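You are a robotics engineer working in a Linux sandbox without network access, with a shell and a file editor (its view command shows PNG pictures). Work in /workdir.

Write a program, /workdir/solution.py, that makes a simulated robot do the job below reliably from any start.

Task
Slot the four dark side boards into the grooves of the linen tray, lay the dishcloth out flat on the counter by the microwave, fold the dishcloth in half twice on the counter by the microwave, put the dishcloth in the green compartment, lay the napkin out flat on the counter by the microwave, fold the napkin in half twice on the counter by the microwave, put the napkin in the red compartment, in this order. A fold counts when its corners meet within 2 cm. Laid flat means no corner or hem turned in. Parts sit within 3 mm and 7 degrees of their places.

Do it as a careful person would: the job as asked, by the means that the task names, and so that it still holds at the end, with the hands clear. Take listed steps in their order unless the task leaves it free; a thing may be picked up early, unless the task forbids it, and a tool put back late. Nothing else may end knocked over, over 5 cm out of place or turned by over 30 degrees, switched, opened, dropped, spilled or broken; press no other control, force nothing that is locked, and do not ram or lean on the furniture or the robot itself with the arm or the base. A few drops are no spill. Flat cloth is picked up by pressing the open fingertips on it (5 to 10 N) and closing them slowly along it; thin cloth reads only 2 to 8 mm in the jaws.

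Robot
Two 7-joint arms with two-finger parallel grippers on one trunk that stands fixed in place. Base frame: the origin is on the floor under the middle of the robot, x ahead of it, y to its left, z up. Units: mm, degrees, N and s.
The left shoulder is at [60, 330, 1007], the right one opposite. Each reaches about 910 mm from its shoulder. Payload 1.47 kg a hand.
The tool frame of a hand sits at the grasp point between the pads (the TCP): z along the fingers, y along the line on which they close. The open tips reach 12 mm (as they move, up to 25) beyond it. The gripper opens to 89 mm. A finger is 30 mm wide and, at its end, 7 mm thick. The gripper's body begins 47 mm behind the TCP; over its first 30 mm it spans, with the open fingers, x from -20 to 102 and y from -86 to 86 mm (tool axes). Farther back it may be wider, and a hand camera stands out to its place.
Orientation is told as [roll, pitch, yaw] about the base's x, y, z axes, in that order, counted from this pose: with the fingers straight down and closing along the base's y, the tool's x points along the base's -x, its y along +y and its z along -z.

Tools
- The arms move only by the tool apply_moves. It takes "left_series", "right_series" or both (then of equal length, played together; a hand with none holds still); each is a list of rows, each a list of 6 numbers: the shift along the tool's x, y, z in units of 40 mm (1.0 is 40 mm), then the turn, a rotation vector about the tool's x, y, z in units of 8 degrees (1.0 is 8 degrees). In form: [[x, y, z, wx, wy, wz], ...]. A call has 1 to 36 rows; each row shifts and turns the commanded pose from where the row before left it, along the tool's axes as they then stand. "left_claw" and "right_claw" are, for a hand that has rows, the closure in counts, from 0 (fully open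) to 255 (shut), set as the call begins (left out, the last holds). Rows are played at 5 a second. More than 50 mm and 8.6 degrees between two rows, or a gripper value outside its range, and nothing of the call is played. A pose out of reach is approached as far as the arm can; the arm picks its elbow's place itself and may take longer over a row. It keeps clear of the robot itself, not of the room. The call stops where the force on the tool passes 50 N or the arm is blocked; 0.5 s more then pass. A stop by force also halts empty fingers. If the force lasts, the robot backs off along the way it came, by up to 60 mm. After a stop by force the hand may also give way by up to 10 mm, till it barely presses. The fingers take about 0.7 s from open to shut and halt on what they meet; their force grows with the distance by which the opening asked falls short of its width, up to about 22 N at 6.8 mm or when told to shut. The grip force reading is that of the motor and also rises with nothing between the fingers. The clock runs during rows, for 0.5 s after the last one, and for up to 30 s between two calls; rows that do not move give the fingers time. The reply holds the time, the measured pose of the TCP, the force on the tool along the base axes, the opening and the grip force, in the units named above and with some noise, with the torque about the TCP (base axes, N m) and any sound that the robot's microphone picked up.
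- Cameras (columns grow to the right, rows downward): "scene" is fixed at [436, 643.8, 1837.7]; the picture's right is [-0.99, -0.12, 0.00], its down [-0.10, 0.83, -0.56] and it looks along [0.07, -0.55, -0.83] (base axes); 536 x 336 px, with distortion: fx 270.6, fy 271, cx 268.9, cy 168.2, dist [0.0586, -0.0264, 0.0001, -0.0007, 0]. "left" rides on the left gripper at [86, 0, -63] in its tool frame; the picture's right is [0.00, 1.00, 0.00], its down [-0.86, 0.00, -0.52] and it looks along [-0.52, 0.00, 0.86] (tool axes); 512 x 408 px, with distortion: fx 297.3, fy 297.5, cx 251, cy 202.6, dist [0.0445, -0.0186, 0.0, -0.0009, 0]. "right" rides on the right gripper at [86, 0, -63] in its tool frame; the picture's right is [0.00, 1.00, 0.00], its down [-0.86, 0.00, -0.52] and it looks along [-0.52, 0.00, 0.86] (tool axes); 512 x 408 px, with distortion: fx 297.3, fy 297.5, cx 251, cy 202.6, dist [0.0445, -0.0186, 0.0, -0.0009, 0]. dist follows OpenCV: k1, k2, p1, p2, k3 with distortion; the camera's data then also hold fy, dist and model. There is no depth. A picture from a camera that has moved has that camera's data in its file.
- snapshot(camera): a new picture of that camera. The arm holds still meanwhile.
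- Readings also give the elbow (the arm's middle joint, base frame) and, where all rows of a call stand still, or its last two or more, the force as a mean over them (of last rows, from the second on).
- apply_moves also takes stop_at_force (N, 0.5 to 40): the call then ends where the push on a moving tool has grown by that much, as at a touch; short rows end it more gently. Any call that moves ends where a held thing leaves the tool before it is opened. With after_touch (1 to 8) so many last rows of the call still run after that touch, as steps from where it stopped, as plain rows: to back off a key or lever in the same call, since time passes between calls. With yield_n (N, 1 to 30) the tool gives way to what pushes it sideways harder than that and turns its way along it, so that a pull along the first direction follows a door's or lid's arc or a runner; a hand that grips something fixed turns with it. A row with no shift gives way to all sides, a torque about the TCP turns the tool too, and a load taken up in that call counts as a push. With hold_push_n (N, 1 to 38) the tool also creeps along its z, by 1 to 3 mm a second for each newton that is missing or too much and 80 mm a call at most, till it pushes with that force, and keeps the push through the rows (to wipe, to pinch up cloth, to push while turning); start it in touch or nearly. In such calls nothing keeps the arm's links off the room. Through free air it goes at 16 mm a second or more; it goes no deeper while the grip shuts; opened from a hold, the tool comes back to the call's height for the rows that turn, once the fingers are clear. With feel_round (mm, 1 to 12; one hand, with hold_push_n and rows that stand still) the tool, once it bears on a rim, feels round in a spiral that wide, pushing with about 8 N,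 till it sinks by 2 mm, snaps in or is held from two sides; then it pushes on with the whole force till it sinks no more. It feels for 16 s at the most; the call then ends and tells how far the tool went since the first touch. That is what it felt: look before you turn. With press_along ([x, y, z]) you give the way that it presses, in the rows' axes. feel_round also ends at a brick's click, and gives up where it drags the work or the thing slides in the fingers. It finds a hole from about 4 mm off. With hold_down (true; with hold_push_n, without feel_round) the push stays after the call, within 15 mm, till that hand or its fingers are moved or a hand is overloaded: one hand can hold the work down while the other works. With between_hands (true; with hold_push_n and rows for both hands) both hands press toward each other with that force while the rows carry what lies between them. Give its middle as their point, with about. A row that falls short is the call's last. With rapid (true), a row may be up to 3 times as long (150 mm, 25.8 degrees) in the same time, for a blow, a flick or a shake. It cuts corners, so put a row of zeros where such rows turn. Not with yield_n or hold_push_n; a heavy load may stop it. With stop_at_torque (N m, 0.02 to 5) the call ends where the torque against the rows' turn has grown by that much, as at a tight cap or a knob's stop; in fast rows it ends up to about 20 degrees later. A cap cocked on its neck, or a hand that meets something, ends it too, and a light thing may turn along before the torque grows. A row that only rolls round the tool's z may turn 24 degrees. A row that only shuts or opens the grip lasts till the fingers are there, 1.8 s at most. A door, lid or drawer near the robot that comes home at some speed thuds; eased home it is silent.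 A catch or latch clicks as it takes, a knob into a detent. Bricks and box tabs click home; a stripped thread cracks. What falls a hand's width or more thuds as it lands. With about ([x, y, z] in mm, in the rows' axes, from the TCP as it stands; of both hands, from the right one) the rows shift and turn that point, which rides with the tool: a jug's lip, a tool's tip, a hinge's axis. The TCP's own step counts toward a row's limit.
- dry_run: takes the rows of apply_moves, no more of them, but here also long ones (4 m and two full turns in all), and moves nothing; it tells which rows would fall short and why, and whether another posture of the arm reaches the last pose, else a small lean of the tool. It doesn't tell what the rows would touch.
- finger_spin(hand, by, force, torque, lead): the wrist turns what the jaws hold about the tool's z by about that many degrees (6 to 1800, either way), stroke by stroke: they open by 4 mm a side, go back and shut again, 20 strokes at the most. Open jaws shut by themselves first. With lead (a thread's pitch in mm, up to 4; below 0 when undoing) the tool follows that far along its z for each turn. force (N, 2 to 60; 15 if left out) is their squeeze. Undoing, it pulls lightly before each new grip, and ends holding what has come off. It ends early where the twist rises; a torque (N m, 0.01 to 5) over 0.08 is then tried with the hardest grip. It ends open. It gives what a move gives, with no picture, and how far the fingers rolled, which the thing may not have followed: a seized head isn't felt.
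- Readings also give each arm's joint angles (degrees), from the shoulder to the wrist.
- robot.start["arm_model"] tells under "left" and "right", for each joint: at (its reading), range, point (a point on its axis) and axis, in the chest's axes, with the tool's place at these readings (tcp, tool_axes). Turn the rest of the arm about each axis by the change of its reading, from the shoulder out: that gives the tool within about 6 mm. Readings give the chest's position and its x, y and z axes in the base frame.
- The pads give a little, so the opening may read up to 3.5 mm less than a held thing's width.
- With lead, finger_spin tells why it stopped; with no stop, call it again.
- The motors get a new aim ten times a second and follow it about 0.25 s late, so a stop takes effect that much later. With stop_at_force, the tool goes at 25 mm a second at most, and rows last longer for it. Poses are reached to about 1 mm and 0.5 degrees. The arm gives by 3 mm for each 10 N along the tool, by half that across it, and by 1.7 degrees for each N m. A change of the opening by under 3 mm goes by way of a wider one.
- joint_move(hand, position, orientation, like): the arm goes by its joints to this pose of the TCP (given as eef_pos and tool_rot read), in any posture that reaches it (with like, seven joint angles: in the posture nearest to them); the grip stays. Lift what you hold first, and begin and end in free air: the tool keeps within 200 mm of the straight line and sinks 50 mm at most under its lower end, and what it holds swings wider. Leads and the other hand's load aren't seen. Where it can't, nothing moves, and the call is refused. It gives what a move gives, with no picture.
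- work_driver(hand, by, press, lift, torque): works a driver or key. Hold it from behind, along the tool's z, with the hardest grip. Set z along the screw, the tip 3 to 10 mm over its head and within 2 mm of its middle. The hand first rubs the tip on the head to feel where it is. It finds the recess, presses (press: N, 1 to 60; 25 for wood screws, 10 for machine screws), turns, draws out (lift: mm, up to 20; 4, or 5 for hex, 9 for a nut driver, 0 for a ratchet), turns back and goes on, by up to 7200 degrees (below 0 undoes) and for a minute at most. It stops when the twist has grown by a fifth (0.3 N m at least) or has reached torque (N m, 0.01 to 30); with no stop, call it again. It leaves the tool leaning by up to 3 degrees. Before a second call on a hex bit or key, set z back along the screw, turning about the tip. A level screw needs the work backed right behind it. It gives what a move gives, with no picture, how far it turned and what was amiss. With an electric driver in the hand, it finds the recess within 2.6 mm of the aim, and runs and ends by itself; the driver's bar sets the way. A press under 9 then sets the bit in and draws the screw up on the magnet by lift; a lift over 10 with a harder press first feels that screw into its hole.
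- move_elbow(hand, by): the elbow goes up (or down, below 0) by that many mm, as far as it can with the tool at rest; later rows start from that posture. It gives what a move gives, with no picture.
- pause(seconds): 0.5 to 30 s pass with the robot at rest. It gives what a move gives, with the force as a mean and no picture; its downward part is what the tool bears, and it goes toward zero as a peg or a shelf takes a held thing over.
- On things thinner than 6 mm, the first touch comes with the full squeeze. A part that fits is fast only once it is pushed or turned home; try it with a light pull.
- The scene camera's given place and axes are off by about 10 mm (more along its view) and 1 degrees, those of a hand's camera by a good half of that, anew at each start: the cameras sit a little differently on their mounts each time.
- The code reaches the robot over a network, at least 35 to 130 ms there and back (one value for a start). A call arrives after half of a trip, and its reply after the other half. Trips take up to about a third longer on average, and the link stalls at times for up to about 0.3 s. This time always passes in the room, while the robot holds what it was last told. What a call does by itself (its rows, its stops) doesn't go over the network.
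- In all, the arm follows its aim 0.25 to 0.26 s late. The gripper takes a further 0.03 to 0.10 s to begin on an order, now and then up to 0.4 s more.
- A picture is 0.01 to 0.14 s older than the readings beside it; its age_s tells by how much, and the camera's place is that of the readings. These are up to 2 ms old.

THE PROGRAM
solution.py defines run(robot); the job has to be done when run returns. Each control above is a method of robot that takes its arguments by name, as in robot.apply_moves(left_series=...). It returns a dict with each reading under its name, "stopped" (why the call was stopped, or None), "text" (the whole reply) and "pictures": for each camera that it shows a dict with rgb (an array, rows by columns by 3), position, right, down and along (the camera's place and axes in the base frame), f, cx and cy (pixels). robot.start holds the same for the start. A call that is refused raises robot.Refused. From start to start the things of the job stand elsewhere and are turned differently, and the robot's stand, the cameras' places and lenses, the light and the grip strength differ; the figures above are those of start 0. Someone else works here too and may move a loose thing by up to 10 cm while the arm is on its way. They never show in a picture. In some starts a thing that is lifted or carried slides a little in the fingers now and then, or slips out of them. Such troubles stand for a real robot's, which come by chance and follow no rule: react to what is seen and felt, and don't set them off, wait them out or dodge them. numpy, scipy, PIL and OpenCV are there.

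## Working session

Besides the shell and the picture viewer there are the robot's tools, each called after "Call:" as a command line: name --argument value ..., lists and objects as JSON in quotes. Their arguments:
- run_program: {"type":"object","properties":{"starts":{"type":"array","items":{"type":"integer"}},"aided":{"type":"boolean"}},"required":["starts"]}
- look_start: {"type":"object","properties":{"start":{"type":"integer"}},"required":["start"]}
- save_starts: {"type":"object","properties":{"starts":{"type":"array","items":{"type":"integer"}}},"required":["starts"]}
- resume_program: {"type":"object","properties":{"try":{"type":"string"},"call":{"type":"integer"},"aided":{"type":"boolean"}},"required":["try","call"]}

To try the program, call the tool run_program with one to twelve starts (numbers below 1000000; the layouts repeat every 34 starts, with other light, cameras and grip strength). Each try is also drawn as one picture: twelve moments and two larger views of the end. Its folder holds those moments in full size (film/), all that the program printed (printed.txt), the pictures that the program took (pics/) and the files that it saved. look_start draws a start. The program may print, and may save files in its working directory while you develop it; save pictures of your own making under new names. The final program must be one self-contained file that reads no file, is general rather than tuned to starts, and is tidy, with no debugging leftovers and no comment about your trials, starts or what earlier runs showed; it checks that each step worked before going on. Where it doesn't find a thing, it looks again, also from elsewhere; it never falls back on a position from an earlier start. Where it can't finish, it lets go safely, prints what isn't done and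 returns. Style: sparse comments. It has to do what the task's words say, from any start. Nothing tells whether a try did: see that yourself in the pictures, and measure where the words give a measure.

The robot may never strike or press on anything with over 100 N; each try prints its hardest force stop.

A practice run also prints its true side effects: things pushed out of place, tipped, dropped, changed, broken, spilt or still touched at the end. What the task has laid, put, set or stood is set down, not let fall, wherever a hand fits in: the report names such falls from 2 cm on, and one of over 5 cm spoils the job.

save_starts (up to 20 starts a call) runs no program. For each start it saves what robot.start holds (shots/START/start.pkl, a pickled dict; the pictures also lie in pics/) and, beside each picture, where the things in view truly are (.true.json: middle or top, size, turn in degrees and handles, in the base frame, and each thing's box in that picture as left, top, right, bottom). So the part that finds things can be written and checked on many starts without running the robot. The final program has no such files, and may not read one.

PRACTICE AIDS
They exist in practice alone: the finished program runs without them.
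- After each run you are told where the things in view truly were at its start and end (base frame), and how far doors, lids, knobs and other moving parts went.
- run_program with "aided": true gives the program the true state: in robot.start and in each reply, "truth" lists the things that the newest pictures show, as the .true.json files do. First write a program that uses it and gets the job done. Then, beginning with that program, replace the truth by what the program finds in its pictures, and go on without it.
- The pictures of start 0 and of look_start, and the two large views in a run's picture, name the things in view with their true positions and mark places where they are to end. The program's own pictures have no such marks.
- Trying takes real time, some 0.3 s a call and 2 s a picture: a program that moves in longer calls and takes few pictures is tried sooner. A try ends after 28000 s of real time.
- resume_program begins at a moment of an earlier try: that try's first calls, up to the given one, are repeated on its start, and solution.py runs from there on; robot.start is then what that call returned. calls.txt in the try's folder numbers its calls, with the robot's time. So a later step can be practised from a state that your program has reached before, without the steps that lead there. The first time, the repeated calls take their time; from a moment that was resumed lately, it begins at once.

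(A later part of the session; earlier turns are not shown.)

```bash
cd /workdir && wc -l parts/* && cat parts/i_linen.py
```

```text
  259 parts/a_core.py
  102 parts/b_tray.py
   60 parts/c_boardsee.py
  172 parts/d_clothsee.py
   15 parts/e_counter.py
  113 parts/f_survey.py
  182 parts/g_boards.py
  246 parts/h_fingers.py
  305 parts/i_linen.py
 1454 total


class Linen:
    """Flattens, folds and stows one cloth on the counter to the left of the tray."""

    def __init__(self, place, colour):
        self.place, self.arms, self.colour = place, place.arms, colour
        self.fingers = Fingers(place)
        self.table = place.table
        self.middle = self.table.place(170, 0)
        self.ahead, self.left = heading(self.table.yaw), heading(self.table.yaw + 90)
        self.grid = level_grid(self.table.xy, self.table.yaw, np.arange(-75.0, 545), np.arange(-255.0, 285))
        self.tried, self.laid, self.areas, self.neighbours = [], [], [], []
        self.side = CLOTH_SIDES[colour]
        self.lane = max(self.table.local(self.arms.shoulder["left"][:2])[1] - 35, -35)
        self.folds, self.smoothings, self.turned = 0, 0, []

    def outlines(self, view, colour):
        return cloth_outlines(view, colour, self.grid, self.place.counter + 2)

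    def see(self):
        for x, y in ((120, self.lane - 35) if self.folds else (225, 0), (355, 55), (185, -85), (185, 125), (335, -85)):
            view = self.place.overlook(self.table.place(x, y))
            outline = next(iter(self.outlines(view, self.colour)), None)
            if outline and outline.whole:
                self.neighbours = [patch for other in CLOTH_SIDES.keys() - {self.colour} for patch in self.outlines(view, other)]
                note(self, outline)  #D
                return outline
        raise Failure("it was not found")

    def spot(self, x, y):
        """A corner of the square where the cloth is to lie; x and y are signs."""
        return self.middle + CLOTH_SIDE / 2 * (x * self.ahead + y * self.left)

    def open_out(self, outline):
        """Do the most promising of the moves that the outline allows."""
        self.areas.append(outline.area / CLOTH_SIDE ** 2)
        self.recall(outline)
        options = sorted(self.options(outline), key=lambda option: -option[0])
        self.turned, self.smoothings = [], 0
        for worth, action, details in options:
            did(action.__name__, worth, details)  #D
            before = self.tried
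            self.tried = before[-4:] + [corner.xy for corner in details if isinstance(corner, Corner)]
            if action(*details):
                return
            self.tried = before
        raise Failure("it lies out of reach")

    def recall(self, outline):
        """Trust the corners that still lie where a hand laid them, however they look now."""
        laid, self.laid = self.laid, []
        for xy, score in laid:
            corner = min(outline.corners, key=lambda corner: np.linalg.norm(corner.xy - xy))
            if np.linalg.norm(corner.xy - xy) < 40:
                corner.score = max(corner.score, 0.7 * score)
                self.laid.append((corner.xy, 0.7 * score))
        outline.corners.sort(key=lambda corner: -corner.score)

    def options(self, outline):
        def fresh(corner):
            repeats = sum(np.linalg.norm(corner.xy - xy) < 15 for xy in self.tried)
            crowded = any(patch.depth(corner.xy) > -25 for patch in self.neighbours)
            return (corner.score + 0.02) * 0.3 ** (repeats + 2 * crowded)

        doubled = self.stuck(4) and self.areas[-1] < 0.6 or any(outline.oblong(self.side / 2, self.side / n) for n in (1, 2))
        pair = [outline.corner_at(*where) for where in self.turned]
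        if pair and all(pair):
            yield 9, self.spread, (*pair, -1)
        for corner in outline.corners:
            out = unit(corner.xy - outline.centre) - 0.7 * corner.inward + (self.middle - outline.centre) / 150
            x, y = np.sign(out @ self.ahead - 0.6), np.sign(out @ self.left)
            gain = (self.spot(x, y) - corner.xy) @ unit(x * self.ahead + y * self.left)
            gain = np.clip((gain * (1.5 - min(*corner.runs, 70) / 70) - 20) / 60, 0, 1)
            yield (0.25 if self.stuck(1) else 0.5) * fresh(corner) * gain, self.drag, (corner, x, y)
            yield 0.02 * fresh(corner), self.drag, (corner, -y, x)
            if doubled:
                yield 3 + fresh(corner), self.shake_out, (corner,)
        for right, left in itertools.permutations(outline.corners[:7], 2):
            chord = left.xy - right.xy
            if not (175 < np.linalg.norm(chord) < self.side + 8 and -3 < bearing(chord) - self.table.yaw < 165):
                continue
            hems = outline.hem(left, right), outline.hem(right, left)
            body = hems[0] - hems[1] if max(hems) > 0.3 else cross(right.inward + left.inward, chord)
            odds = fresh(left) * fresh(right) * outline.adjacent(left, right) * (0.7 + 0.5 * max(hems))
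            yield odds * (0.6 if body > 0 else 1), self.spread, (left, right, np.sign(body))

    def stuck(self, moves):
        """Whether so many moves have opened the cloth no further."""
        return len(self.areas) > moves and max(self.areas[-moves:]) < max(self.areas[:-moves]) + 0.03

    def drag(self, corner, x, y):
        """Draw one corner low over the counter to its place."""
        out = unit(x * self.ahead + y * self.left)
        twist = np.clip(nearest(bearing(-out) - bearing(corner.inward), 0), -130, 130)
        goal = self.spot(x, y) - 36 * out
        pinch = self.fingers.easiest([Pinch.of_hem("left", corner.xy, *corner.hems(sense)) for sense in (1, -1)], goal, twist)
        if not pinch:
            return False
        self.fingers.pinch([pinch], 9)
        start, end = pinch.raised(0), pose(goal, 16, pinch.yaw + twist)
        rise = min(55, np.linalg.norm(goal - pinch.xy) / 4)
        self.fingers.carry({"left": [shifted(0.8 * start + 0.2 * end, z=rise), shifted(end, -20 * out, rise / 5), end]}, 30, 14)
        self.fingers.let_go(["left"])
        self.laid.append((self.spot(x, y), corner.score))
        return True

    def shake_out(self, corner):
        """Lift the top layer alone till the rest falls open, and trail it down again."""
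        over, goal = self.table.place(60, 30), self.spot(0.9, -0.6)
        pinch = self.fingers.easiest([Pinch("left", corner.xy + 42 * corner.inward, corner.hems(sense)[0], 36)
                                      for sense in (1, -1)], goal, 0)
        if not pinch:
            return False
        self.fingers.pinch([pinch], 5)
        stages = [(pinch.xy, 120), (over, 370), (0.7 * over + 0.3 * goal, 240), (goal, 16)]
        self.fingers.carry({"left": [pose(xy, rise, pinch.yaw) for xy, rise in stages]}, 30)
        self.fingers.let_go(["left"])
        self.areas = []
        return True

    def spread(self, left, right, sign):
        """Hold one side taut, and draw the cloth in over the counter's edge; a near side is only turned to the right."""
        base, way = (self.table.place(140, 15), heading(self.table.yaw + 108)) if sign > 0 else (self.middle, -self.ahead)
        corners = dict(zip(HANDS, (left, right)))
        bodies = [corner.hems(sign * SIDE[hand])[1] for hand, corner in corners.items()]
        for flips in itertools.product((sign, -sign), repeat=2):
            pinches = [Pinch.of_hem(hand, corners[hand].xy, *corners[hand].hems(flip * SIDE[hand]))
                       for hand, flip in zip(HANDS, flips)]
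            line = Line(pinches, [left.xy, right.xy], bodies)
            if line.sense == sign and self.fingers.can_lay(line, base, way):
                break
        else:
            return False
        if flips != (sign, sign): log("NOTE flips", *flips)  #D
        self.fingers.pinch(line.pinches, 8)
        aloft, rise = (base - 20 * self.ahead, 260) if sign > 0 else (base + 111 * way, 290)
        line.length = min(line.length, self.side) - 8
        self.fingers.carry(line.swung(aloft, way, 80, rise), 30, 12)
        self.fingers.tauten(line, aloft, way, (0, rise), self.side + 6)
        if sign > 0:
            self.fingers.carry(line.paths(base, way, [(-59, 120), (-136, 14)]), 25)
        else:
            self.fingers.carry(line.paths(base, way, [(196, 285), (196, 280), (196, 210), (81, 180), (-69, 95), (-136, 14)]),
                               [25, 2, 20, 25, 25, 20])
        self.fingers.let_go(HANDS, 26)
        ends = {hand: base - 136 * way + line.length / 2 * SIDE[hand] * line.left(way) for hand in HANDS}
        self.laid = [(ends[hand], corners[hand].score) for hand in HANDS]
        self.turned = [(ends[hand], SIDE[hand] * line.left(way), -way) for hand in HANDS if sign > 0]
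        return True

    def smooth(self, outline):
        """Flatten the far corners, where the pinches left their ridges, and any corner that is drawn in."""
        self.smoothings += 1
        done = False
        for corner in outline.full_corners() if self.smoothings < 4 else ():
            x, y = np.sign(self.table.local(corner) - self.table.local(outline.centre))
            ridged = x > 0 and self.smoothings == 1
            if ridged or outline.depth(corner) < -9:
                out = unit(x * self.ahead + (2.2 if ridged else 1) * y * self.left)
                did("iron", outline.depth(corner), [corner, bearing(out)])  #D
                self.fingers.splay(corner - 5 * ridged * self.ahead, out)
                done = True
        return done

    def first_fold(self, outline):
        """Pinch up the middles of the side hems, let both halves hang, and trail them down together."""
        near, far = outline.end(self.ahead), outline.end(-self.ahead)[::-1]
        ends = [outline.nearest(a + (self.side / 2 - 4) * unit(b - a)) for a, b in zip(near, far)]
        across = unit(ends[0] - ends[1])
        body, way = heading(bearing(across) - 90), heading(self.table.yaw - 91.5)
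        line = Line([Pinch(hand, end - 18 * SIDE[hand] * across, body, 40) for hand, end in zip(HANDS, ends)], ends, [body] * 2)
        log("  ends", np.array(ends))  #D
        centre = self.table.place(self.side / 2 - 17, self.lane - 75)
        if abs(nearest(bearing(body) - self.table.yaw, 0)) > 25 or not self.fingers.can_lay(line, centre, way):
            return False
        self.fingers.pinch(line.pinches, 8)
        self.fingers.carry(line.lifted([(0, 60), (0, 165)]), 25)
        self.fingers.carry(line.swung(centre - 160 * way, way, 165, 165), 25, 12)
        self.fingers.carry(line.paths(centre, way, [(-160, 157), (-145, 140), (-45, 112), (5, 80), (40, 40), (55, 15)]),
                           [2] + [18] * 5)
        self.fingers.let_go(HANDS, 45)
        self.part()
        self.folds = 1
        return True

    def press_crease(self, outline):
        """Lay the standing crease over at both ends, which draws the top layer level with the lower one."""
        x, y = self.table.local(outline.points).T
        paths = {}
        for hand, station in (("left", x.max() - 22), ("right", max(x.min() + 22, 17))):
            crease = y[np.abs(x - station) < 10].min()
            paths[hand] = [pose(self.table.place(station, crease + aside), rise, self.table.yaw + 180 * SIDE[hand])
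                           for aside, rise in ((16, 170), (16, 70), (16, 14), (6, 11), (-2, 6), (-5, -0.5))]
        self.fingers.move({"left": paths["left"][0]}, grip=0)
        self.fingers.move(paths, step=[90, 50, 20, 5, 5, 3], grip=0, rest=2)
        for hand in HANDS: say(self.arms, hand, "crease")  #D
        self.fingers.move({hand: shifted(path[-1], z=100) for hand, path in paths.items()}, step=35)
        self.part()

    def part(self):
        arms = self.arms
        across = unit((arms.aim["left"] - arms.aim["right"])[:2])
        arms.move({hand: shifted(arms.aim[hand], 50 * SIDE[hand] * across, 40) for hand in HANDS})
        arms.move({"right": self.place.rest_pose("right")})

    def take_hem(self, outline):
        """Push the folded cloth out over the edge, and grip all layers at both ends of its near hem."""
        for pushes in range(4):
            x, y = self.table.local(outline.points).T
            hem = y[x < max(x.min(), 0) + 25]
            insets = {"left": 18, "right": max(np.ptp(hem) - 34, 95)}
            overhangs = {}
            for hand, inset in insets.items():
                spine = x[np.abs(hem.max() - inset - y) < 15]
                unseen = self.side / self.folds - 5 * self.folds - spine.max() if spine.min() < -5 else -99
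                overhangs[hand] = max(1 - spine.min(), min(unseen, 12 - spine.min()))
                log("  hem", hand, float(hem.max()), float(inset), float(1 - spine.min()), float(unseen))  #D
            if self.folds == 1 or min(overhangs.values()) > OVERHANG - 7 or pushes == 3:
                overhangs = {hand: np.clip(length, 11, 38) for hand, length in overhangs.items()}
                return self.fingers.scoop(self.table.place(0, hem.max()), self.ahead, overhangs, insets)
            self.push_out(outline, OVERHANG - np.mean(list(overhangs.values())))
            outline = self.see()

    def push_out(self, outline, distance):
        back = np.mean(outline.end(-self.ahead), axis=0)
        start, end = (pose(back + along * self.ahead, 3 - shortening(OPEN), self.table.yaw + 180) for along in (27, 14 - distance))
        self.fingers.move({"left": [shifted(start, z=70), start, end, shifted(end, 8 * self.ahead), shifted(end, 15 * self.ahead, 80)]},
                          step=[70, 20, 8, 8, 30], grip=OPEN)

    def second_fold(self, clamp):
        """Draw the strip's lower half in over the edge, and bring the held end back over it."""
        corner, way = self.table.place(32, self.lane), self.ahead
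        stages = [(-110, 120, 15), (-165, 225, 0), (-165, 220, 0), (-125, 135, 0), (-20, 95, -6),
                  (self.side - 100, 110, -6), (75, 75, -4)]
        self.fingers.carry(clamp.paths(corner, way, stages), [25, 25, 2, 20, 20, 20, 18], rest=1)
        watch(self.fingers, "trailed")  #D
        patches = self.outlines(self.arms.look("left"), self.colour)
        if patches:
            points = np.concatenate([patch.points for patch in patches])
            left, right = (bounding_corner(points, -way, side * self.left) for side in (1, -1))
            mid(self, "l", left, left - corner); mid(self, "r", right, right - corner); tile(self, patches, [left, right]); keep(self, "mid")  #D
            if np.linalg.norm(left - corner) < 50:
                corner = left
                if abs((left - right) @ way) < 30:
                    way = heading(bearing(left - right) - 90)
        self.fingers.carry(clamp.paths(corner + 2 * self.left, way, [(38, 46, 27), (4, 18, 36)]), 15, rest=1)
        self.unclamp(way)
        self.folds = 2

    def unclamp(self, way):
        arms = self.arms
        watch(self.fingers, "laid")  #D
        arms.grip(HANDS, 26)
        arms.move({hand: [shifted(arms.aim[hand], -back * way, up) for back, up in ((20, 10), (25, 35), (0, 120))]
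                   for hand in HANDS}, step=[8, 12, 40])
        self.part()

    def stow(self, clamp):
        """Carry the folded cloth by all four hems, and trail it down into its compartment."""
        arms, tray = self.arms, self.place.tray
        way = heading(tray.yaw)
        corner = tray.mark(self.colour) - 66 * way + (self.side / 4 - 2) * heading(tray.yaw + 90)
        self.fingers.carry(clamp.paths(arms.aim["left"][:2] + clamp.insets["left"] * self.left, self.ahead, [(40, 190, 0)]))
        stages = np.array([(40, 215, 0), (105, 160, 0), (105, 152, 0), (105, 110, 6), (80, 96, 12), (35, 62, 18), (5, 34, 20)])
        self.fingers.carry(clamp.paths(corner, way, stages + (0, TRAY_FLOOR, 0)), [25, 20, 2] + [15] * 4)
        self.unclamp(way)

    def recover(self):
        """Lay down whatever is still held, and clear the hands."""
        arms = self.arms
        arms.aim = {hand: arms.measured(hand) for hand in HANDS}
        holding = [hand for hand in HANDS if self.fingers.holds(hand) and arms.aim[hand][2] > self.place.counter + 75]
        idle = [hand for hand in HANDS if hand not in holding and arms.aim[hand][2] < self.place.counter + 200]
        if idle:
            self.fingers.let_go(idle, 70)
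        if len(holding) == 1:
            arms.move({OTHER[holding[0]]: self.place.rest_pose(OTHER[holding[0]])}, step=45)
        if holding:
            shift = self.spot(-0.6, -0.2) - np.mean([arms.aim[hand][:2] for hand in holding], axis=0)
            arms.move({hand: [pose(arms.aim[hand][:2] + shift + along * self.ahead, self.place.counter + rise, arms.aim[hand][3], arms.aim[hand][4:])
                              for along, rise in ((60, 220), (0, 50))] for hand in holding}, step=25)
            self.fingers.let_go(holding, 70)
        self.part()

    def put_away(self):
        for _ in range(20):
            outline = self.see()
            if self.folds and not outline.oblong(self.side / 2, self.side / self.folds):
                self.folds, self.areas = 0, []
            try:
                if self.folds == 2:
                    self.place.relocate_tray("right", 1)
                    self.stow(self.take_hem(outline))
                    return
                if self.folds == 1:
                    self.press_crease(outline)
                    self.second_fold(self.take_hem(self.see()))
                elif not (outline.square(self.side, 26) and self.smooth(outline)
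                          or outline.square(self.side, 15) and self.first_fold(outline)):
                    self.open_out(outline)
            except Mishap as mishap:
                log("MISHAP", mishap)  #D
                self.recover()
        raise Failure("it could not be laid flat and folded")
```

```bash
cd /workdir && cat parts/h_fingers.py parts/a_core.py
```

```text
def shortening(gape):
    """How far the fingertips draw back as they open."""
    return 0.00236 * np.maximum(gape - 16, 0) ** 2


class Pinch:
    """A hand's hold on cloth: where the pads meet, the way they close, and how far the hand follows meanwhile."""

    def __init__(self, hand, xy, way, gape, sweep=0.0):
        self.hand, self.xy, self.way, self.gape, self.sweep = hand, xy, way, gape, sweep
        self.yaw = None

    @classmethod
    def of_hem(cls, hand, tip, way, across):
        """Beside the point tip; way is square to the hem and across runs along it."""
        return cls(hand, tip + BITE * way + 9 * across, way, BITE + 11, BITE / 2 + 5)

    def raised(self, rise):
        return pose(self.xy, rise, self.yaw)


class Line:
    """A line of the cloth that both hands hold; at each of its ends, the cloth lies toward that end's body."""

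    def __init__(self, pinches, ends, bodies):
        self.pinches, self.ends, self.bodies = pinches, ends, bodies
        self.length = np.linalg.norm(ends[0] - ends[1])
        self.sense = np.sign(cross(bodies[0] + bodies[1], ends[0] - ends[1]))

    def left(self, way):
        return self.sense * heading(bearing(way) + 90)

    def twist(self, body, way):
        """How far a hand turns till its end lies toward way, without the arms crossing."""
        swing = nearest(bearing(self.left(way)), 90) - nearest(bearing(self.ends[0] - self.ends[1]), 90)
        return nearest(bearing(way) - bearing(body), swing)

    def lifted(self, stages):
        return {p.hand: [shifted(p.raised(rise), along * body) for along, rise in stages]
                for p, body in zip(self.pinches, self.bodies)}

    def swung(self, base, way, low, high):
        """Waypoints that turn the line about its middle on the way to base, so that it stays taut."""
        start, end = self.lifted([(0, low)]), self.paths(base, way, [(0, high)])
        chords = [(p["left"][0] - p["right"][0])[:2] for p in (start, end)]
        paths = {hand: np.linspace(start[hand][0], end[hand][0], 5) for hand in HANDS}
        turned = heading(np.linspace(*(nearest(bearing(chord), 90) for chord in chords), 5)).T
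        bulge = turned * np.linspace(*np.linalg.norm(chords, axis=1), 5)[:, None] - np.linspace(*chords, 5)
        for hand in HANDS:
            paths[hand][:, :2] += SIDE[hand] * bulge / 2
        return paths

    def paths(self, base, way, stages):
        """Waypoints for stages, each the hands' distance from base toward way and their rise."""
        paths = {}
        for p, end, body in zip(self.pinches, self.ends, self.bodies):
            twist = self.twist(body, way)
            aside = (self.length / 2 - abs(cross(body, p.xy - end))) * SIDE[p.hand] * self.left(way)
            paths[p.hand] = [pose(base + (along + (p.xy - end) @ body) * way + aside, rise, p.yaw + twist) for along, rise in stages]
        return paths


class Clamp:
    """Both hands' flat hold on the ends of a hem: for each, how deep it is and how far from the left end."""

    YAWS, CANTS, LEAN = {"left": 90, "right": -270}, {"left": 50, "right": 0}, 32

    def __init__(self, depths, insets):
        self.depths, self.insets = depths, insets

    @classmethod
    def tips(cls, hand, xy, rise, way, lean, cant=0, gape=0):
        """The pads' plane leans toward way, the wrist is canted to the left in it, and the lower pad's corner is at xy."""
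        square = pose(xy, rise, bearing(way) + cls.YAWS[hand], lean * way)
        frame = axes(square) @ Rotation.from_euler("y", cls.CANTS[hand] + cant, degrees=True).as_matrix()
        middle = square[:3] + frame @ [15, -gape / 2, shortening(gape)]
        return pose_of(middle - [0, 0, 15 * abs(frame[2, 0])], frame, square[3])

    def paths(self, corner, way, stages):
        """Waypoints for stages, each a shift toward way, a rise and a lean."""
        left = heading(bearing(way) + 90)
        return {hand: [self.tips(hand, corner + (self.depths[hand] + along) * way - self.insets[hand] * left, rise, way, lean)
                       for along, rise, lean in stages] for hand in HANDS}


class Fingers:
    """Works on cloth with poses that give the fingertips' place and their rise over the counter."""

    HULL = np.array([(x, y * share, z) for share in (-1, -0.5, 0, 0.5, 1) for x, y, z in
                     [(-20, 80, -47), (20, 80, -47), (-20, 80, -77), (20, 80, -77), (60, 25, -47), (102, 25, -47),
                      (105, 25, -77), (-40, 40, -105), (-42, 42, -140), (-45, 45, -180), (-15, 40, 0), (15, 40, 0)]])

    def __init__(self, place):
        self.place, self.arms = place, place.arms

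    def tcp(self, hand, tips, way=None):
        p = upright = shifted(tips, z=self.place.counter + TIP)
        for _ in range(3):
            p = np.r_[upright[:4], self.arms.reaching(hand, np.r_[p[:4], tips[4:]], way, 60)[4:]]
            frame = axes(p)
            p = shifted(p, -TIP * frame[:2, 2], 15 * abs(frame[2, 0]) - TIP * (1 + frame[2, 2]))
        return p

    def straddling(self, pinch):
        """The open fingertips' pose, level on both sides of the hem; None if the hand can't get there."""
        hand, tray = pinch.hand, self.place.tray
        tips = shifted(pinch.raised(0), -pinch.sweep * pinch.way)
        p = self.tcp(hand, tips, heading(nearest(pinch.yaw, bearing(self.arms.outward(hand, tips)), 180)))
        hull = p[:3] + self.HULL @ axes(p).T
        room = hull[:, 2] - self.place.counter - BOARD_TOP * (np.abs(tray.local(hull[:, :2])) < TRAY_HALF + 6).all(1)
        return np.r_[tips[:4], p[4:]] if room.min() > 6 and self.arms.span(hand, p) < ARM_SPAN + 3 else None

    def wind(self, pinch, goal, twist):
        """Choose the wrist's turn so that it can twist on the way to goal; returns how awkward that is."""
        strains, square = {}, bearing(pinch.way)
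        for skew, turns in itertools.product((0, 20, -20), np.arange(-630, 631, 180)):
            pinch.way, pinch.yaw = heading(square + skew), square + skew + turns
            ends = SIDE[pinch.hand] * np.array([pinch.yaw + turn - bearing(self.arms.outward(pinch.hand, xy))
                                                for turn, xy in ((0, pinch.xy), (twist, goal))])
            start = self.straddling(pinch) if np.abs(ends - 180).max() < 168 else None
            strains[skew, turns] = (np.inf if start is None else
                                    abs(ends.mean() - 205) + 8 * np.linalg.norm(start[4:]) + 7 * abs(skew))
        skew, turns = min(strains, key=strains.get)
        pinch.way, pinch.yaw = heading(square + skew), square + skew + turns
        return strains[skew, turns]

    def easiest(self, pinches, goal, twist):
        strains = [self.wind(pinch, goal, twist) for pinch in pinches]
        return pinches[np.argmin(strains)] if min(strains) < np.inf else None

    def can_lay(self, line, base, way):
        return all(self.wind(p, base + 115 * SIDE[p.hand] * line.left(way), line.twist(body, way)) < np.inf
                   for p, body in zip(line.pinches, line.bodies))

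    def move(self, paths, **options):
        paths = {hand: [self.tcp(hand, p) for p in np.atleast_2d(path)] for hand, path in paths.items()}
        stopped = self.arms.move(paths, **options)
        if stopped:
            raise Mishap(stopped)

    def carry(self, paths, step=20, turn=8, **options):
        self.move(paths, step=step, turn=turn, **options)
        if not all(map(self.holds, paths)):
            raise Mishap("the cloth slipped out")

    def pinch(self, pinches, press=10):
        """Press both fingertips down, and sweep the cloth up to the inner one with the outer one."""
        arms = self.arms
        for p in pinches:
            outer = p.xy - (p.sweep + p.gape / 2) * p.way
            p.xy = p.xy + p.way * next((d for d in range(30) if self.place.inland(outer + d * p.way) > 4), 0)
        starts = {p.hand: self.straddling(p) for p in pinches}
        if any(p is None for p in starts.values()):
            raise Mishap("out of reach")
        gapes = np.linspace(pinches[0].gape, 0, 5)
        shortened = shortening(gapes)
        self.move({hand: [shifted(p, z=110), shifted(p, z=25)] for hand, p in starts.items()},
                  step=[90, 35], grip=gapes[0], rest=1)
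        arms.aim.update({hand: arms.measured(hand) for hand in starts})
        self.move({hand: shifted(p, z=-shortened[0] - 2) for hand, p in starts.items()}, step=8)
        for gape, growth in zip(gapes[1:], -np.diff(shortened)):
            for _ in range(6 if gape == gapes[1] else 2 if gape > 20 else 0):
                tilts = {p.hand: 1.2 * self.rocks(p) for p in pinches}
                if not any(tilts.values()) and min(arms.force(hand)[2] for hand in starts) > 0.65 * press:
                    break
                arms.move({p.hand: self.bearing_down(p, press, 0, tilts[p.hand]) for p in pinches})
            arms.move({p.hand: shifted(self.bearing_down(p, press, p.sweep / 5, 0), z=growth) for p in pinches}, grip=gape)
        for hand in starts: say(arms, hand, "shut")  #D
        if not all(map(self.holds, starts)):
            raise Mishap("the pinch came up empty")

    def rocks(self, pinch):
        """Whether the inner fingertip bears nearly all of the push."""
        arms, hand = self.arms, pinch.hand
        force = arms.force(hand)
        moment = 1000 * np.array(arms.reading[hand + "_moment"]) - np.cross(TIP * axes(arms.aim[hand])[:, 2], force)
        return force[2] > 3 and cross(moment, pinch.way) > 0.22 * force[2] * (arms.width(hand) + 7)

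    def bearing_down(self, pinch, press, sweep, tilt):
        """The hand's next pose: nearer to the wanted push, and with the outer fingertip tilted down."""
        aim = self.arms.aim[pinch.hand]
        rise = (0.25 if sweep else 0.5) * (self.arms.force(pinch.hand)[2] - press) - 0.2 * tilt
        place = aim[:3] + np.r_[(sweep - np.radians(tilt) * TIP) * pinch.way, rise]
        return pose_of(place, lean_matrix(tilt * pinch.way) @ axes(aim), aim[3])

    def scoop(self, corner, way, overhangs, insets):
        """Get a finger under each end of a hem that overhangs the counter's edge, turn the hem up, and shut on it."""
        left, lean = heading(bearing(way) + 90), Clamp.LEAN

        def go(gape, lefts, rights, **options):
            """A stage is a shift ahead and aside, a rise, a lean and an added cant."""
            self.move({hand: [Clamp.tips(hand, corner + ahead * way + (aside * SIDE[hand] - insets[hand]) * left,
                                         rise, way, *tilts, gape) for ahead, aside, rise, *tilts in stages]
                       for hand, stages in zip(HANDS, (lefts, rights))}, grip=gape, **options)

        def arc(slope, back=0, up=0, aside=0):
            """The right stage at which the hem's end, at that slope, rests on the lower pad."""
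            ahead, rise = overhangs["right"] * heading(180 - slope) + (overhangs["right"] - 4) * heading(lean - 90)
            return ahead - back, aside, rise + up, lean, 0

        out = -0.6 * overhangs["left"]
        go(70, [(0, 110, 170, 10, -5), (0, 80, 70, 25, 7), (-12, 50, 0, 66, 7), (-4, 42, -27, 66, 7), (-4, 0, -27, 66, 7)],
           [arc(0, 0, 170, 50), arc(0, 10, 80), arc(0, 10, 35), arc(-30, 18, 5), arc(-30, 3, 3)],
           step=[70, 45, 30, 17, 14], turn=16)
        watch(self, "under")  #D
        go(70, [(-5, 0, -19, 66, 7), (out, 0, -11, 66, 7), (out, 0, -4, 66, 7), (-3, 0, -3, 63, 7), (-2, 0, 1, 50, 7)],
           [arc(slope, 2) for slope in (-14, 2, 18, 34, 50)], step=7, turn=10)
        watch(self, "raised")  #D
        for gape in (44, 26, 12, 0):
            go(gape, [(-2, 0, 2, lean, 0)], [arc(90 - lean)], step=8, turn=10)
        watch(self, "shut")  #D
        if not all(map(self.holds, HANDS)):
            go(30, [(-12, 0, -3, 26, 0), (-20, 30, 25, 22, 0), (-20, 50, 120, 10, 0)],
               [arc(50, 0, 5), arc(50, 25, 30), arc(50, 10, 120)], step=30)
            raise Mishap("the hem was missed")
        return Clamp({"left": overhangs["left"] - 3, "right": overhangs["right"] - 4}, insets)

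    def tauten(self, line, base, way, stage, longest):
        """Part the hands until the line between them is taut."""
        line.length = longest
        goals = {hand: self.tcp(hand, path[0]) for hand, path in line.paths(base, way, [stage]).items()}
        self.arms.move(goals, step=1.6, stop_at_force=2.5)
        line.length -= sum(SIDE[hand] * (goals[hand] - self.arms.aim[hand])[:2] @ line.left(way) for hand in HANDS)
        log("  taut", float(line.length), [self.arms.width(h) for h in HANDS], [self.arms.force(h).round().tolist() for h in HANDS])  #D

    def splay(self, corner, out):
        """Hold the cloth down with one left fingertip, and open the other outward over its corner."""
        arms = self.arms
        tips = pose(corner - 66 * out, 0, nearest(bearing(out) + 90, 190, 180), 2.5 * out)
        self.move({"left": [shifted(tips, z=rise) for rise in (70, 16)]}, step=[70, 20], grip=8, rest=1)
        arms.aim["left"] = arms.measured("left")
        self.move({"left": tips}, step=8)
        for gape in range(19, 75, 11):
            rise = 0.25 * (arms.force("left")[2] - 8) + shortening(gape - 11) - shortening(gape)
            arms.move({"left": shifted(arms.aim["left"], 5.5 * out, rise)}, grip=gape)
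        arms.move({"left": shifted(arms.aim["left"], z=75)}, step=30)

    def holds(self, hand):
        return 1 < self.arms.width(hand) < 25

    def let_go(self, hands, opening=OPEN):
        arms = self.arms
        arms.grip(hands, opening, rest=1)
        arms.move({hand: [shifted(arms.aim[hand], z=z) for z in (30, 110)] for hand in hands}, step=[15, 45])
"""Build the linen tray, then flatten, fold and stow the dishcloth and the napkin."""
import contextlib
import itertools

import cv2
import numpy as np
from scipy import ndimage
from scipy.optimize import least_squares
from scipy.spatial.transform import Rotation
from scipy.special import expit

HANDS = ("left", "right")
SIDE = {"left": 1, "right": -1}
OTHER = {"left": "right", "right": "left"}
FINGERS_DOWN = np.diag([-1.0, 1.0, -1.0])
OPEN = 88.7
TIP = 24.5
WRIST_BACK, WRIST_ASIDE, ARM_SPAN = 247.0, 76.0, 636.0

DISC_GAP, DISC_RADIUS, TRAY_FLOOR = 194.0, 30.0, 16.0
BOARD_LENGTH, BOARD_THICK, BOARD_HEIGHT, BOARD_TOP = 180.0, 6.0, 54.0, 59.0
TRAY_HALF = np.array([102.0, 203.0])
CLOTH_SIDES = {"green": 284.0, "red": 296.0}
CLOTH_SIDE, BITE, OVERHANG = 290.0, 33.0, 24.0
GROOVES = [(95, -98, 90), (95, 98, 90), (-2, 194, 0), (-2, -194, 0)]


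class Failure(Exception):
    """A step that cannot be completed."""


class Mishap(Exception):
    """A move that went wrong and can be tried again."""


def unit(v):
    return np.asarray(v, float) / max(np.linalg.norm(v), 1e-9)


def heading(degrees):
    return np.array([np.cos(np.radians(degrees)), np.sin(np.radians(degrees))])


def bearing(v):
    return np.degrees(np.arctan2(v[1], v[0]))


def nearest(angle, to, period=360):
    return to + (angle - to + period / 2) % period - period / 2


def pose(xy, z, yaw, lean=(0, 0)):
    """TCP place, unwrapped yaw, and the level direction in which the fingers lean (degrees)."""
    return np.array([xy[0], xy[1], z, yaw, lean[0], lean[1]], float)


def shifted(p, xy=(0, 0), z=0.0):
    return p + pose(xy, z, 0)


def lean_matrix(lean):
    return Rotation.from_rotvec([lean[1], -lean[0], 0], degrees=True).as_matrix()


def axes(p):
    return lean_matrix(p[4:]) @ Rotation.from_euler("z", p[3], degrees=True).as_matrix() @ FINGERS_DOWN


def pose_of(place, frame, near_yaw):
    z = frame[:, 2]
    lean = np.degrees(np.arctan2(np.hypot(z[0], z[1]), -z[2])) * unit(z[:2])
    spin = lean_matrix(lean).T @ frame @ FINGERS_DOWN
    return pose(place, place[2], nearest(bearing(spin[:, 0]), near_yaw), lean)


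def row_between(a, b):
    frame = axes(a)
    turn = Rotation.from_matrix(frame.T @ axes(b)).as_rotvec(degrees=True)
    return np.r_[frame.T @ (b[:3] - a[:3]) / 40, turn / 8].tolist()


class View:
    """A picture with its camera; mount corrects the given place and axes, in the camera's frame."""

    def __init__(self, picture, mount=(0,) * 6):
        self.picture = picture
        self.rgb = picture["rgb"]
        given = Rotation.from_matrix(np.array([picture[k] for k in ("right", "down", "along")]).T)
        self.origin = np.array(picture["position"]) + given.apply(mount[:3])
        self.frame = (given * Rotation.from_rotvec(mount[3:], degrees=True)).as_matrix()
        self.lens = np.array([[picture["f"], 0, picture["cx"]],
                              [0, picture.get("fy", picture["f"]), picture["cy"]], [0, 0, 1]])
        self.dist = np.array(picture.get("dist", np.zeros(5)), float)

    def rays(self, pixels):
        flat = cv2.undistortPoints(np.asarray(pixels, float).reshape(-1, 1, 2), self.lens, self.dist)[:, 0]
        return np.c_[flat, np.ones(len(flat))] @ self.frame.T

    def on_level(self, pixels, z):
        rays = self.rays(pixels)
        return self.origin[:2] + rays[:, :2] * ((z - self.origin[2]) / np.minimum(rays[:, 2:], -1e-3))

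    def project(self, points):
        local = (np.asarray(points, float) - self.origin) @ self.frame
        depth = np.maximum(local[..., 2], 1e-3)
        x, y = local[..., 0] / depth, local[..., 1] / depth
        r = np.minimum(x * x + y * y, 2.0)
        k1, k2, p1, p2, k3 = self.dist
        gain = 1 + r * (k1 + r * (k2 + r * k3))
        x, y = np.clip(x, -3, 3), np.clip(y, -3, 3)
        u = x * gain + 2 * p1 * x * y + p2 * (r + 2 * x * x)
        v = y * gain + 2 * p2 * x * y + p1 * (r + 2 * y * y)
        return np.stack([u, v], -1) * np.diag(self.lens)[:2] + self.lens[:2, 2]

    def sample(self, image, xy, z, outside=0):
        """Values of an image at the level places xy (rows by columns by 2)."""
        pixels = self.project(np.dstack([xy, np.broadcast_to(z, xy.shape[:2])])).astype(np.float32)
        return cv2.remap(image, pixels, None, cv2.INTER_LINEAR, borderValue=outside)

    def tints(self):
        """Log ratios of red and of blue to green."""
        light = np.log(cv2.GaussianBlur(self.rgb.astype(np.float32), (0, 0), 0.6) + 6)
        return light[..., 0] - light[..., 1], light[..., 2] - light[..., 1]


class Arms:
    """Moves the hands through absolute poses and keeps the latest readings."""

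    def __init__(self, robot):
        self.robot = robot
        self.reading = robot.start
        self.mount = {hand: np.zeros(6) for hand in HANDS}
        chest = np.array(robot.start["chest position"])
        self.shoulder = {hand: chest + robot.start["arm_model"][hand]["point"][0] for hand in HANDS}
        self.aim = {hand: self.measured(hand) for hand in HANDS}
        self.opening = {hand: self.width(hand) for hand in HANDS}

    def measured(self, hand):
        place = self.reading[hand + "_eef_pos"]
        turn = Rotation.from_euler("xyz", self.reading[hand + "_tool_rot"], degrees=True)
        wound = SIDE[hand] * (self.reading[hand + "_joint angles"][6] + 180)
        return pose_of(place, turn.as_matrix() @ FINGERS_DOWN, bearing(self.outward(hand, place)) + wound)

    def width(self, hand):
        return self.reading[hand + "_grip_width"]

    def force(self, hand):
        return np.array(self.reading[hand + "_force"])

    def span(self, hand, p):
        """Distance from the shoulder to the wrist that the pose needs."""
        z = axes(p)[:, 2]
        arm = p[:3] - WRIST_BACK * z - self.shoulder[hand]
        return np.hypot(arm @ z, np.linalg.norm(arm - (arm @ z) * z) - WRIST_ASIDE)

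    def outward(self, hand, xy):
        return unit(xy[:2] - self.shoulder[hand][:2])

    def reaching(self, hand, p, way=None, most=70):
        """The pose with the least added lean that brings it within reach."""
        if self.span(hand, p) <= ARM_SPAN:
            return p
        way = self.outward(hand, p) if way is None else way
        options = [p + pose((0, 0), 0, 0, way * lean) for lean in range(max(0, int(most - np.linalg.norm(p[4:]))) + 1)]
        return min(options, key=lambda q: max(self.span(hand, q), ARM_SPAN))

    def move(self, paths, step=100, turn=22, grip=None, rest=0, **options):
        """Play the hands' waypoints together; returns why it stopped early, or None."""
        paths = {hand: [self.reaching(hand, p) for p in np.atleast_2d(path)] for hand, path in paths.items()}
        tracks = {hand: [self.aim[hand]] for hand in paths}
        for leg in range(max(map(len, paths.values()))):
            goals = {hand: path[min(leg, len(path) - 1)] for hand, path in paths.items()}
            gaps = np.array([goals[hand] - tracks[hand][-1] for hand in paths])
            shift = np.linalg.norm(gaps[:, :3], axis=1).max() / (step[leg] if np.ndim(step) else step)
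            swing = (np.abs(gaps[:, 3]) + np.linalg.norm(gaps[:, 4:], axis=1)).max() / turn
            count = int(np.ceil(max(shift, swing, 0.5)))
            for hand in paths:
                tracks[hand] += list(np.linspace(tracks[hand][-1], goals[hand], count + 1)[1:])
        for hand, track in tracks.items():
            track += [track[-1]] * rest
            if grip is not None:
                self.opening[hand] = grip
                options[hand + "_claw"] = int(np.clip(round(255 * (1 - grip / OPEN)), 0, 255))
        done, rows = 0, len(track) - 1
        while done < rows:
            parts = {hand: [self.aim[hand]] + track[done + 1:done + 37] for hand, track in tracks.items()}
            stopped = self.play(parts, options)
            if not stopped:
                done += 36
            elif "left the tool" in stopped and all(self.opening[hand] for hand in parts):
                done += max(1, np.argmin(sum(np.linalg.norm(part[1:] - self.aim[hand], axis=1)
                                             for hand, part in parts.items())))
            else:
                return stopped
        return None

    def play(self, tracks, options):
        series = {hand + "_series": [row_between(a, b) for a, b in zip(track, track[1:])]
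                  for hand, track in tracks.items()}
        rows = np.concatenate(list(series.values()))
        if np.linalg.norm(rows[:, :3], axis=1).max() > 1.24 or np.linalg.norm(rows[:, 3:], axis=1).max() > 1.06:
            series["rapid"] = True
        try:
            self.reading = self.robot.apply_moves(**series, **options)
        except self.robot.Refused as refusal:
            log("STOP", refusal)  #D
            return str(refusal)
        stopped = self.reading["stopped"]
        for hand, track in tracks.items():
            now = self.measured(hand)
            gap = np.linalg.norm(now - track[-1]) - 1.2 * np.linalg.norm(self.force(hand))
            if gap > 12 and not self.reading["stopped"]: say(self, hand, "SHORT %s" % track[-1].round().tolist())  #D
            self.aim[hand] = now if gap > 12 or self.reading["stopped"] else track[-1]
            if gap > 30 and not stopped:
                stopped = "the %s hand fell short" % hand
        if stopped and "as was asked" not in stopped: log("STOP", self.reading["clock"], stopped)  #D
        return stopped

    def grip(self, hands, opening, rest=0):
        return self.move({hand: self.aim[hand] for hand in hands}, grip=opening, rest=rest)

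    def untwist(self, hand):
        """Bring an elbow that has wandered sideways back over the arm."""
        joints = self.reading[hand + "_joint angles"]
        if abs(joints[2]) > 30 or joints[5] < 0:
            with contextlib.suppress(self.robot.Refused):
                self.reading = self.robot.joint_move(
                    hand=hand, position=self.reading[hand + "_eef_pos"], orientation=self.reading[hand + "_tool_rot"],
                    like=[0, 0, 0, 90, 0, 90, joints[6]])
                self.aim[hand] = self.measured(hand)
            say(self, hand, "untwisted %s" % [round(q) for q in joints])  #D

    def settle(self, hand, goal, point, within=0.3):
        """Nudge the hand until a point that rides with it is level with where the goal would put it."""
        local = axes(goal).T @ (point - goal[:3])
        for _ in range(4):
            now = self.measured(hand)
            gap = (point - now[:3] - axes(now) @ local)[:2]
            if np.linalg.norm(gap) < within:
                break
            self.move({hand: shifted(self.aim[hand], gap)})

    def look(self, camera):
        return dbg_look(self, camera)  #D
        return View(self.robot.snapshot(camera=camera)["pictures"][camera], self.mount[camera])

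    def viewpoint(self, hand, target, distance, yaw, lean, right=0.0, down=-0.15):
        """A reachable pose that shows the target above the fingers in the hand's picture."""
        start = View(self.robot.start["pictures"][hand])
        turn = Rotation.from_euler("xyz", self.robot.start[hand + "_tool_rot"], degrees=True)
        tool = turn.as_matrix() @ FINGERS_DOWN
        sight = tool.T @ (start.origin - self.robot.start[hand + "_eef_pos"]
                          + distance * start.frame @ unit([right, down, 1]))
        options = []
        for extra in range(0, 41, 2):
            p = pose((0, 0), 0, yaw, lean + extra * self.outward(hand, target))
            p[:3] = target - axes(p) @ sight
            options.append(p)
        return min(options, key=lambda q: max(self.span(hand, q), ARM_SPAN - 15))
```

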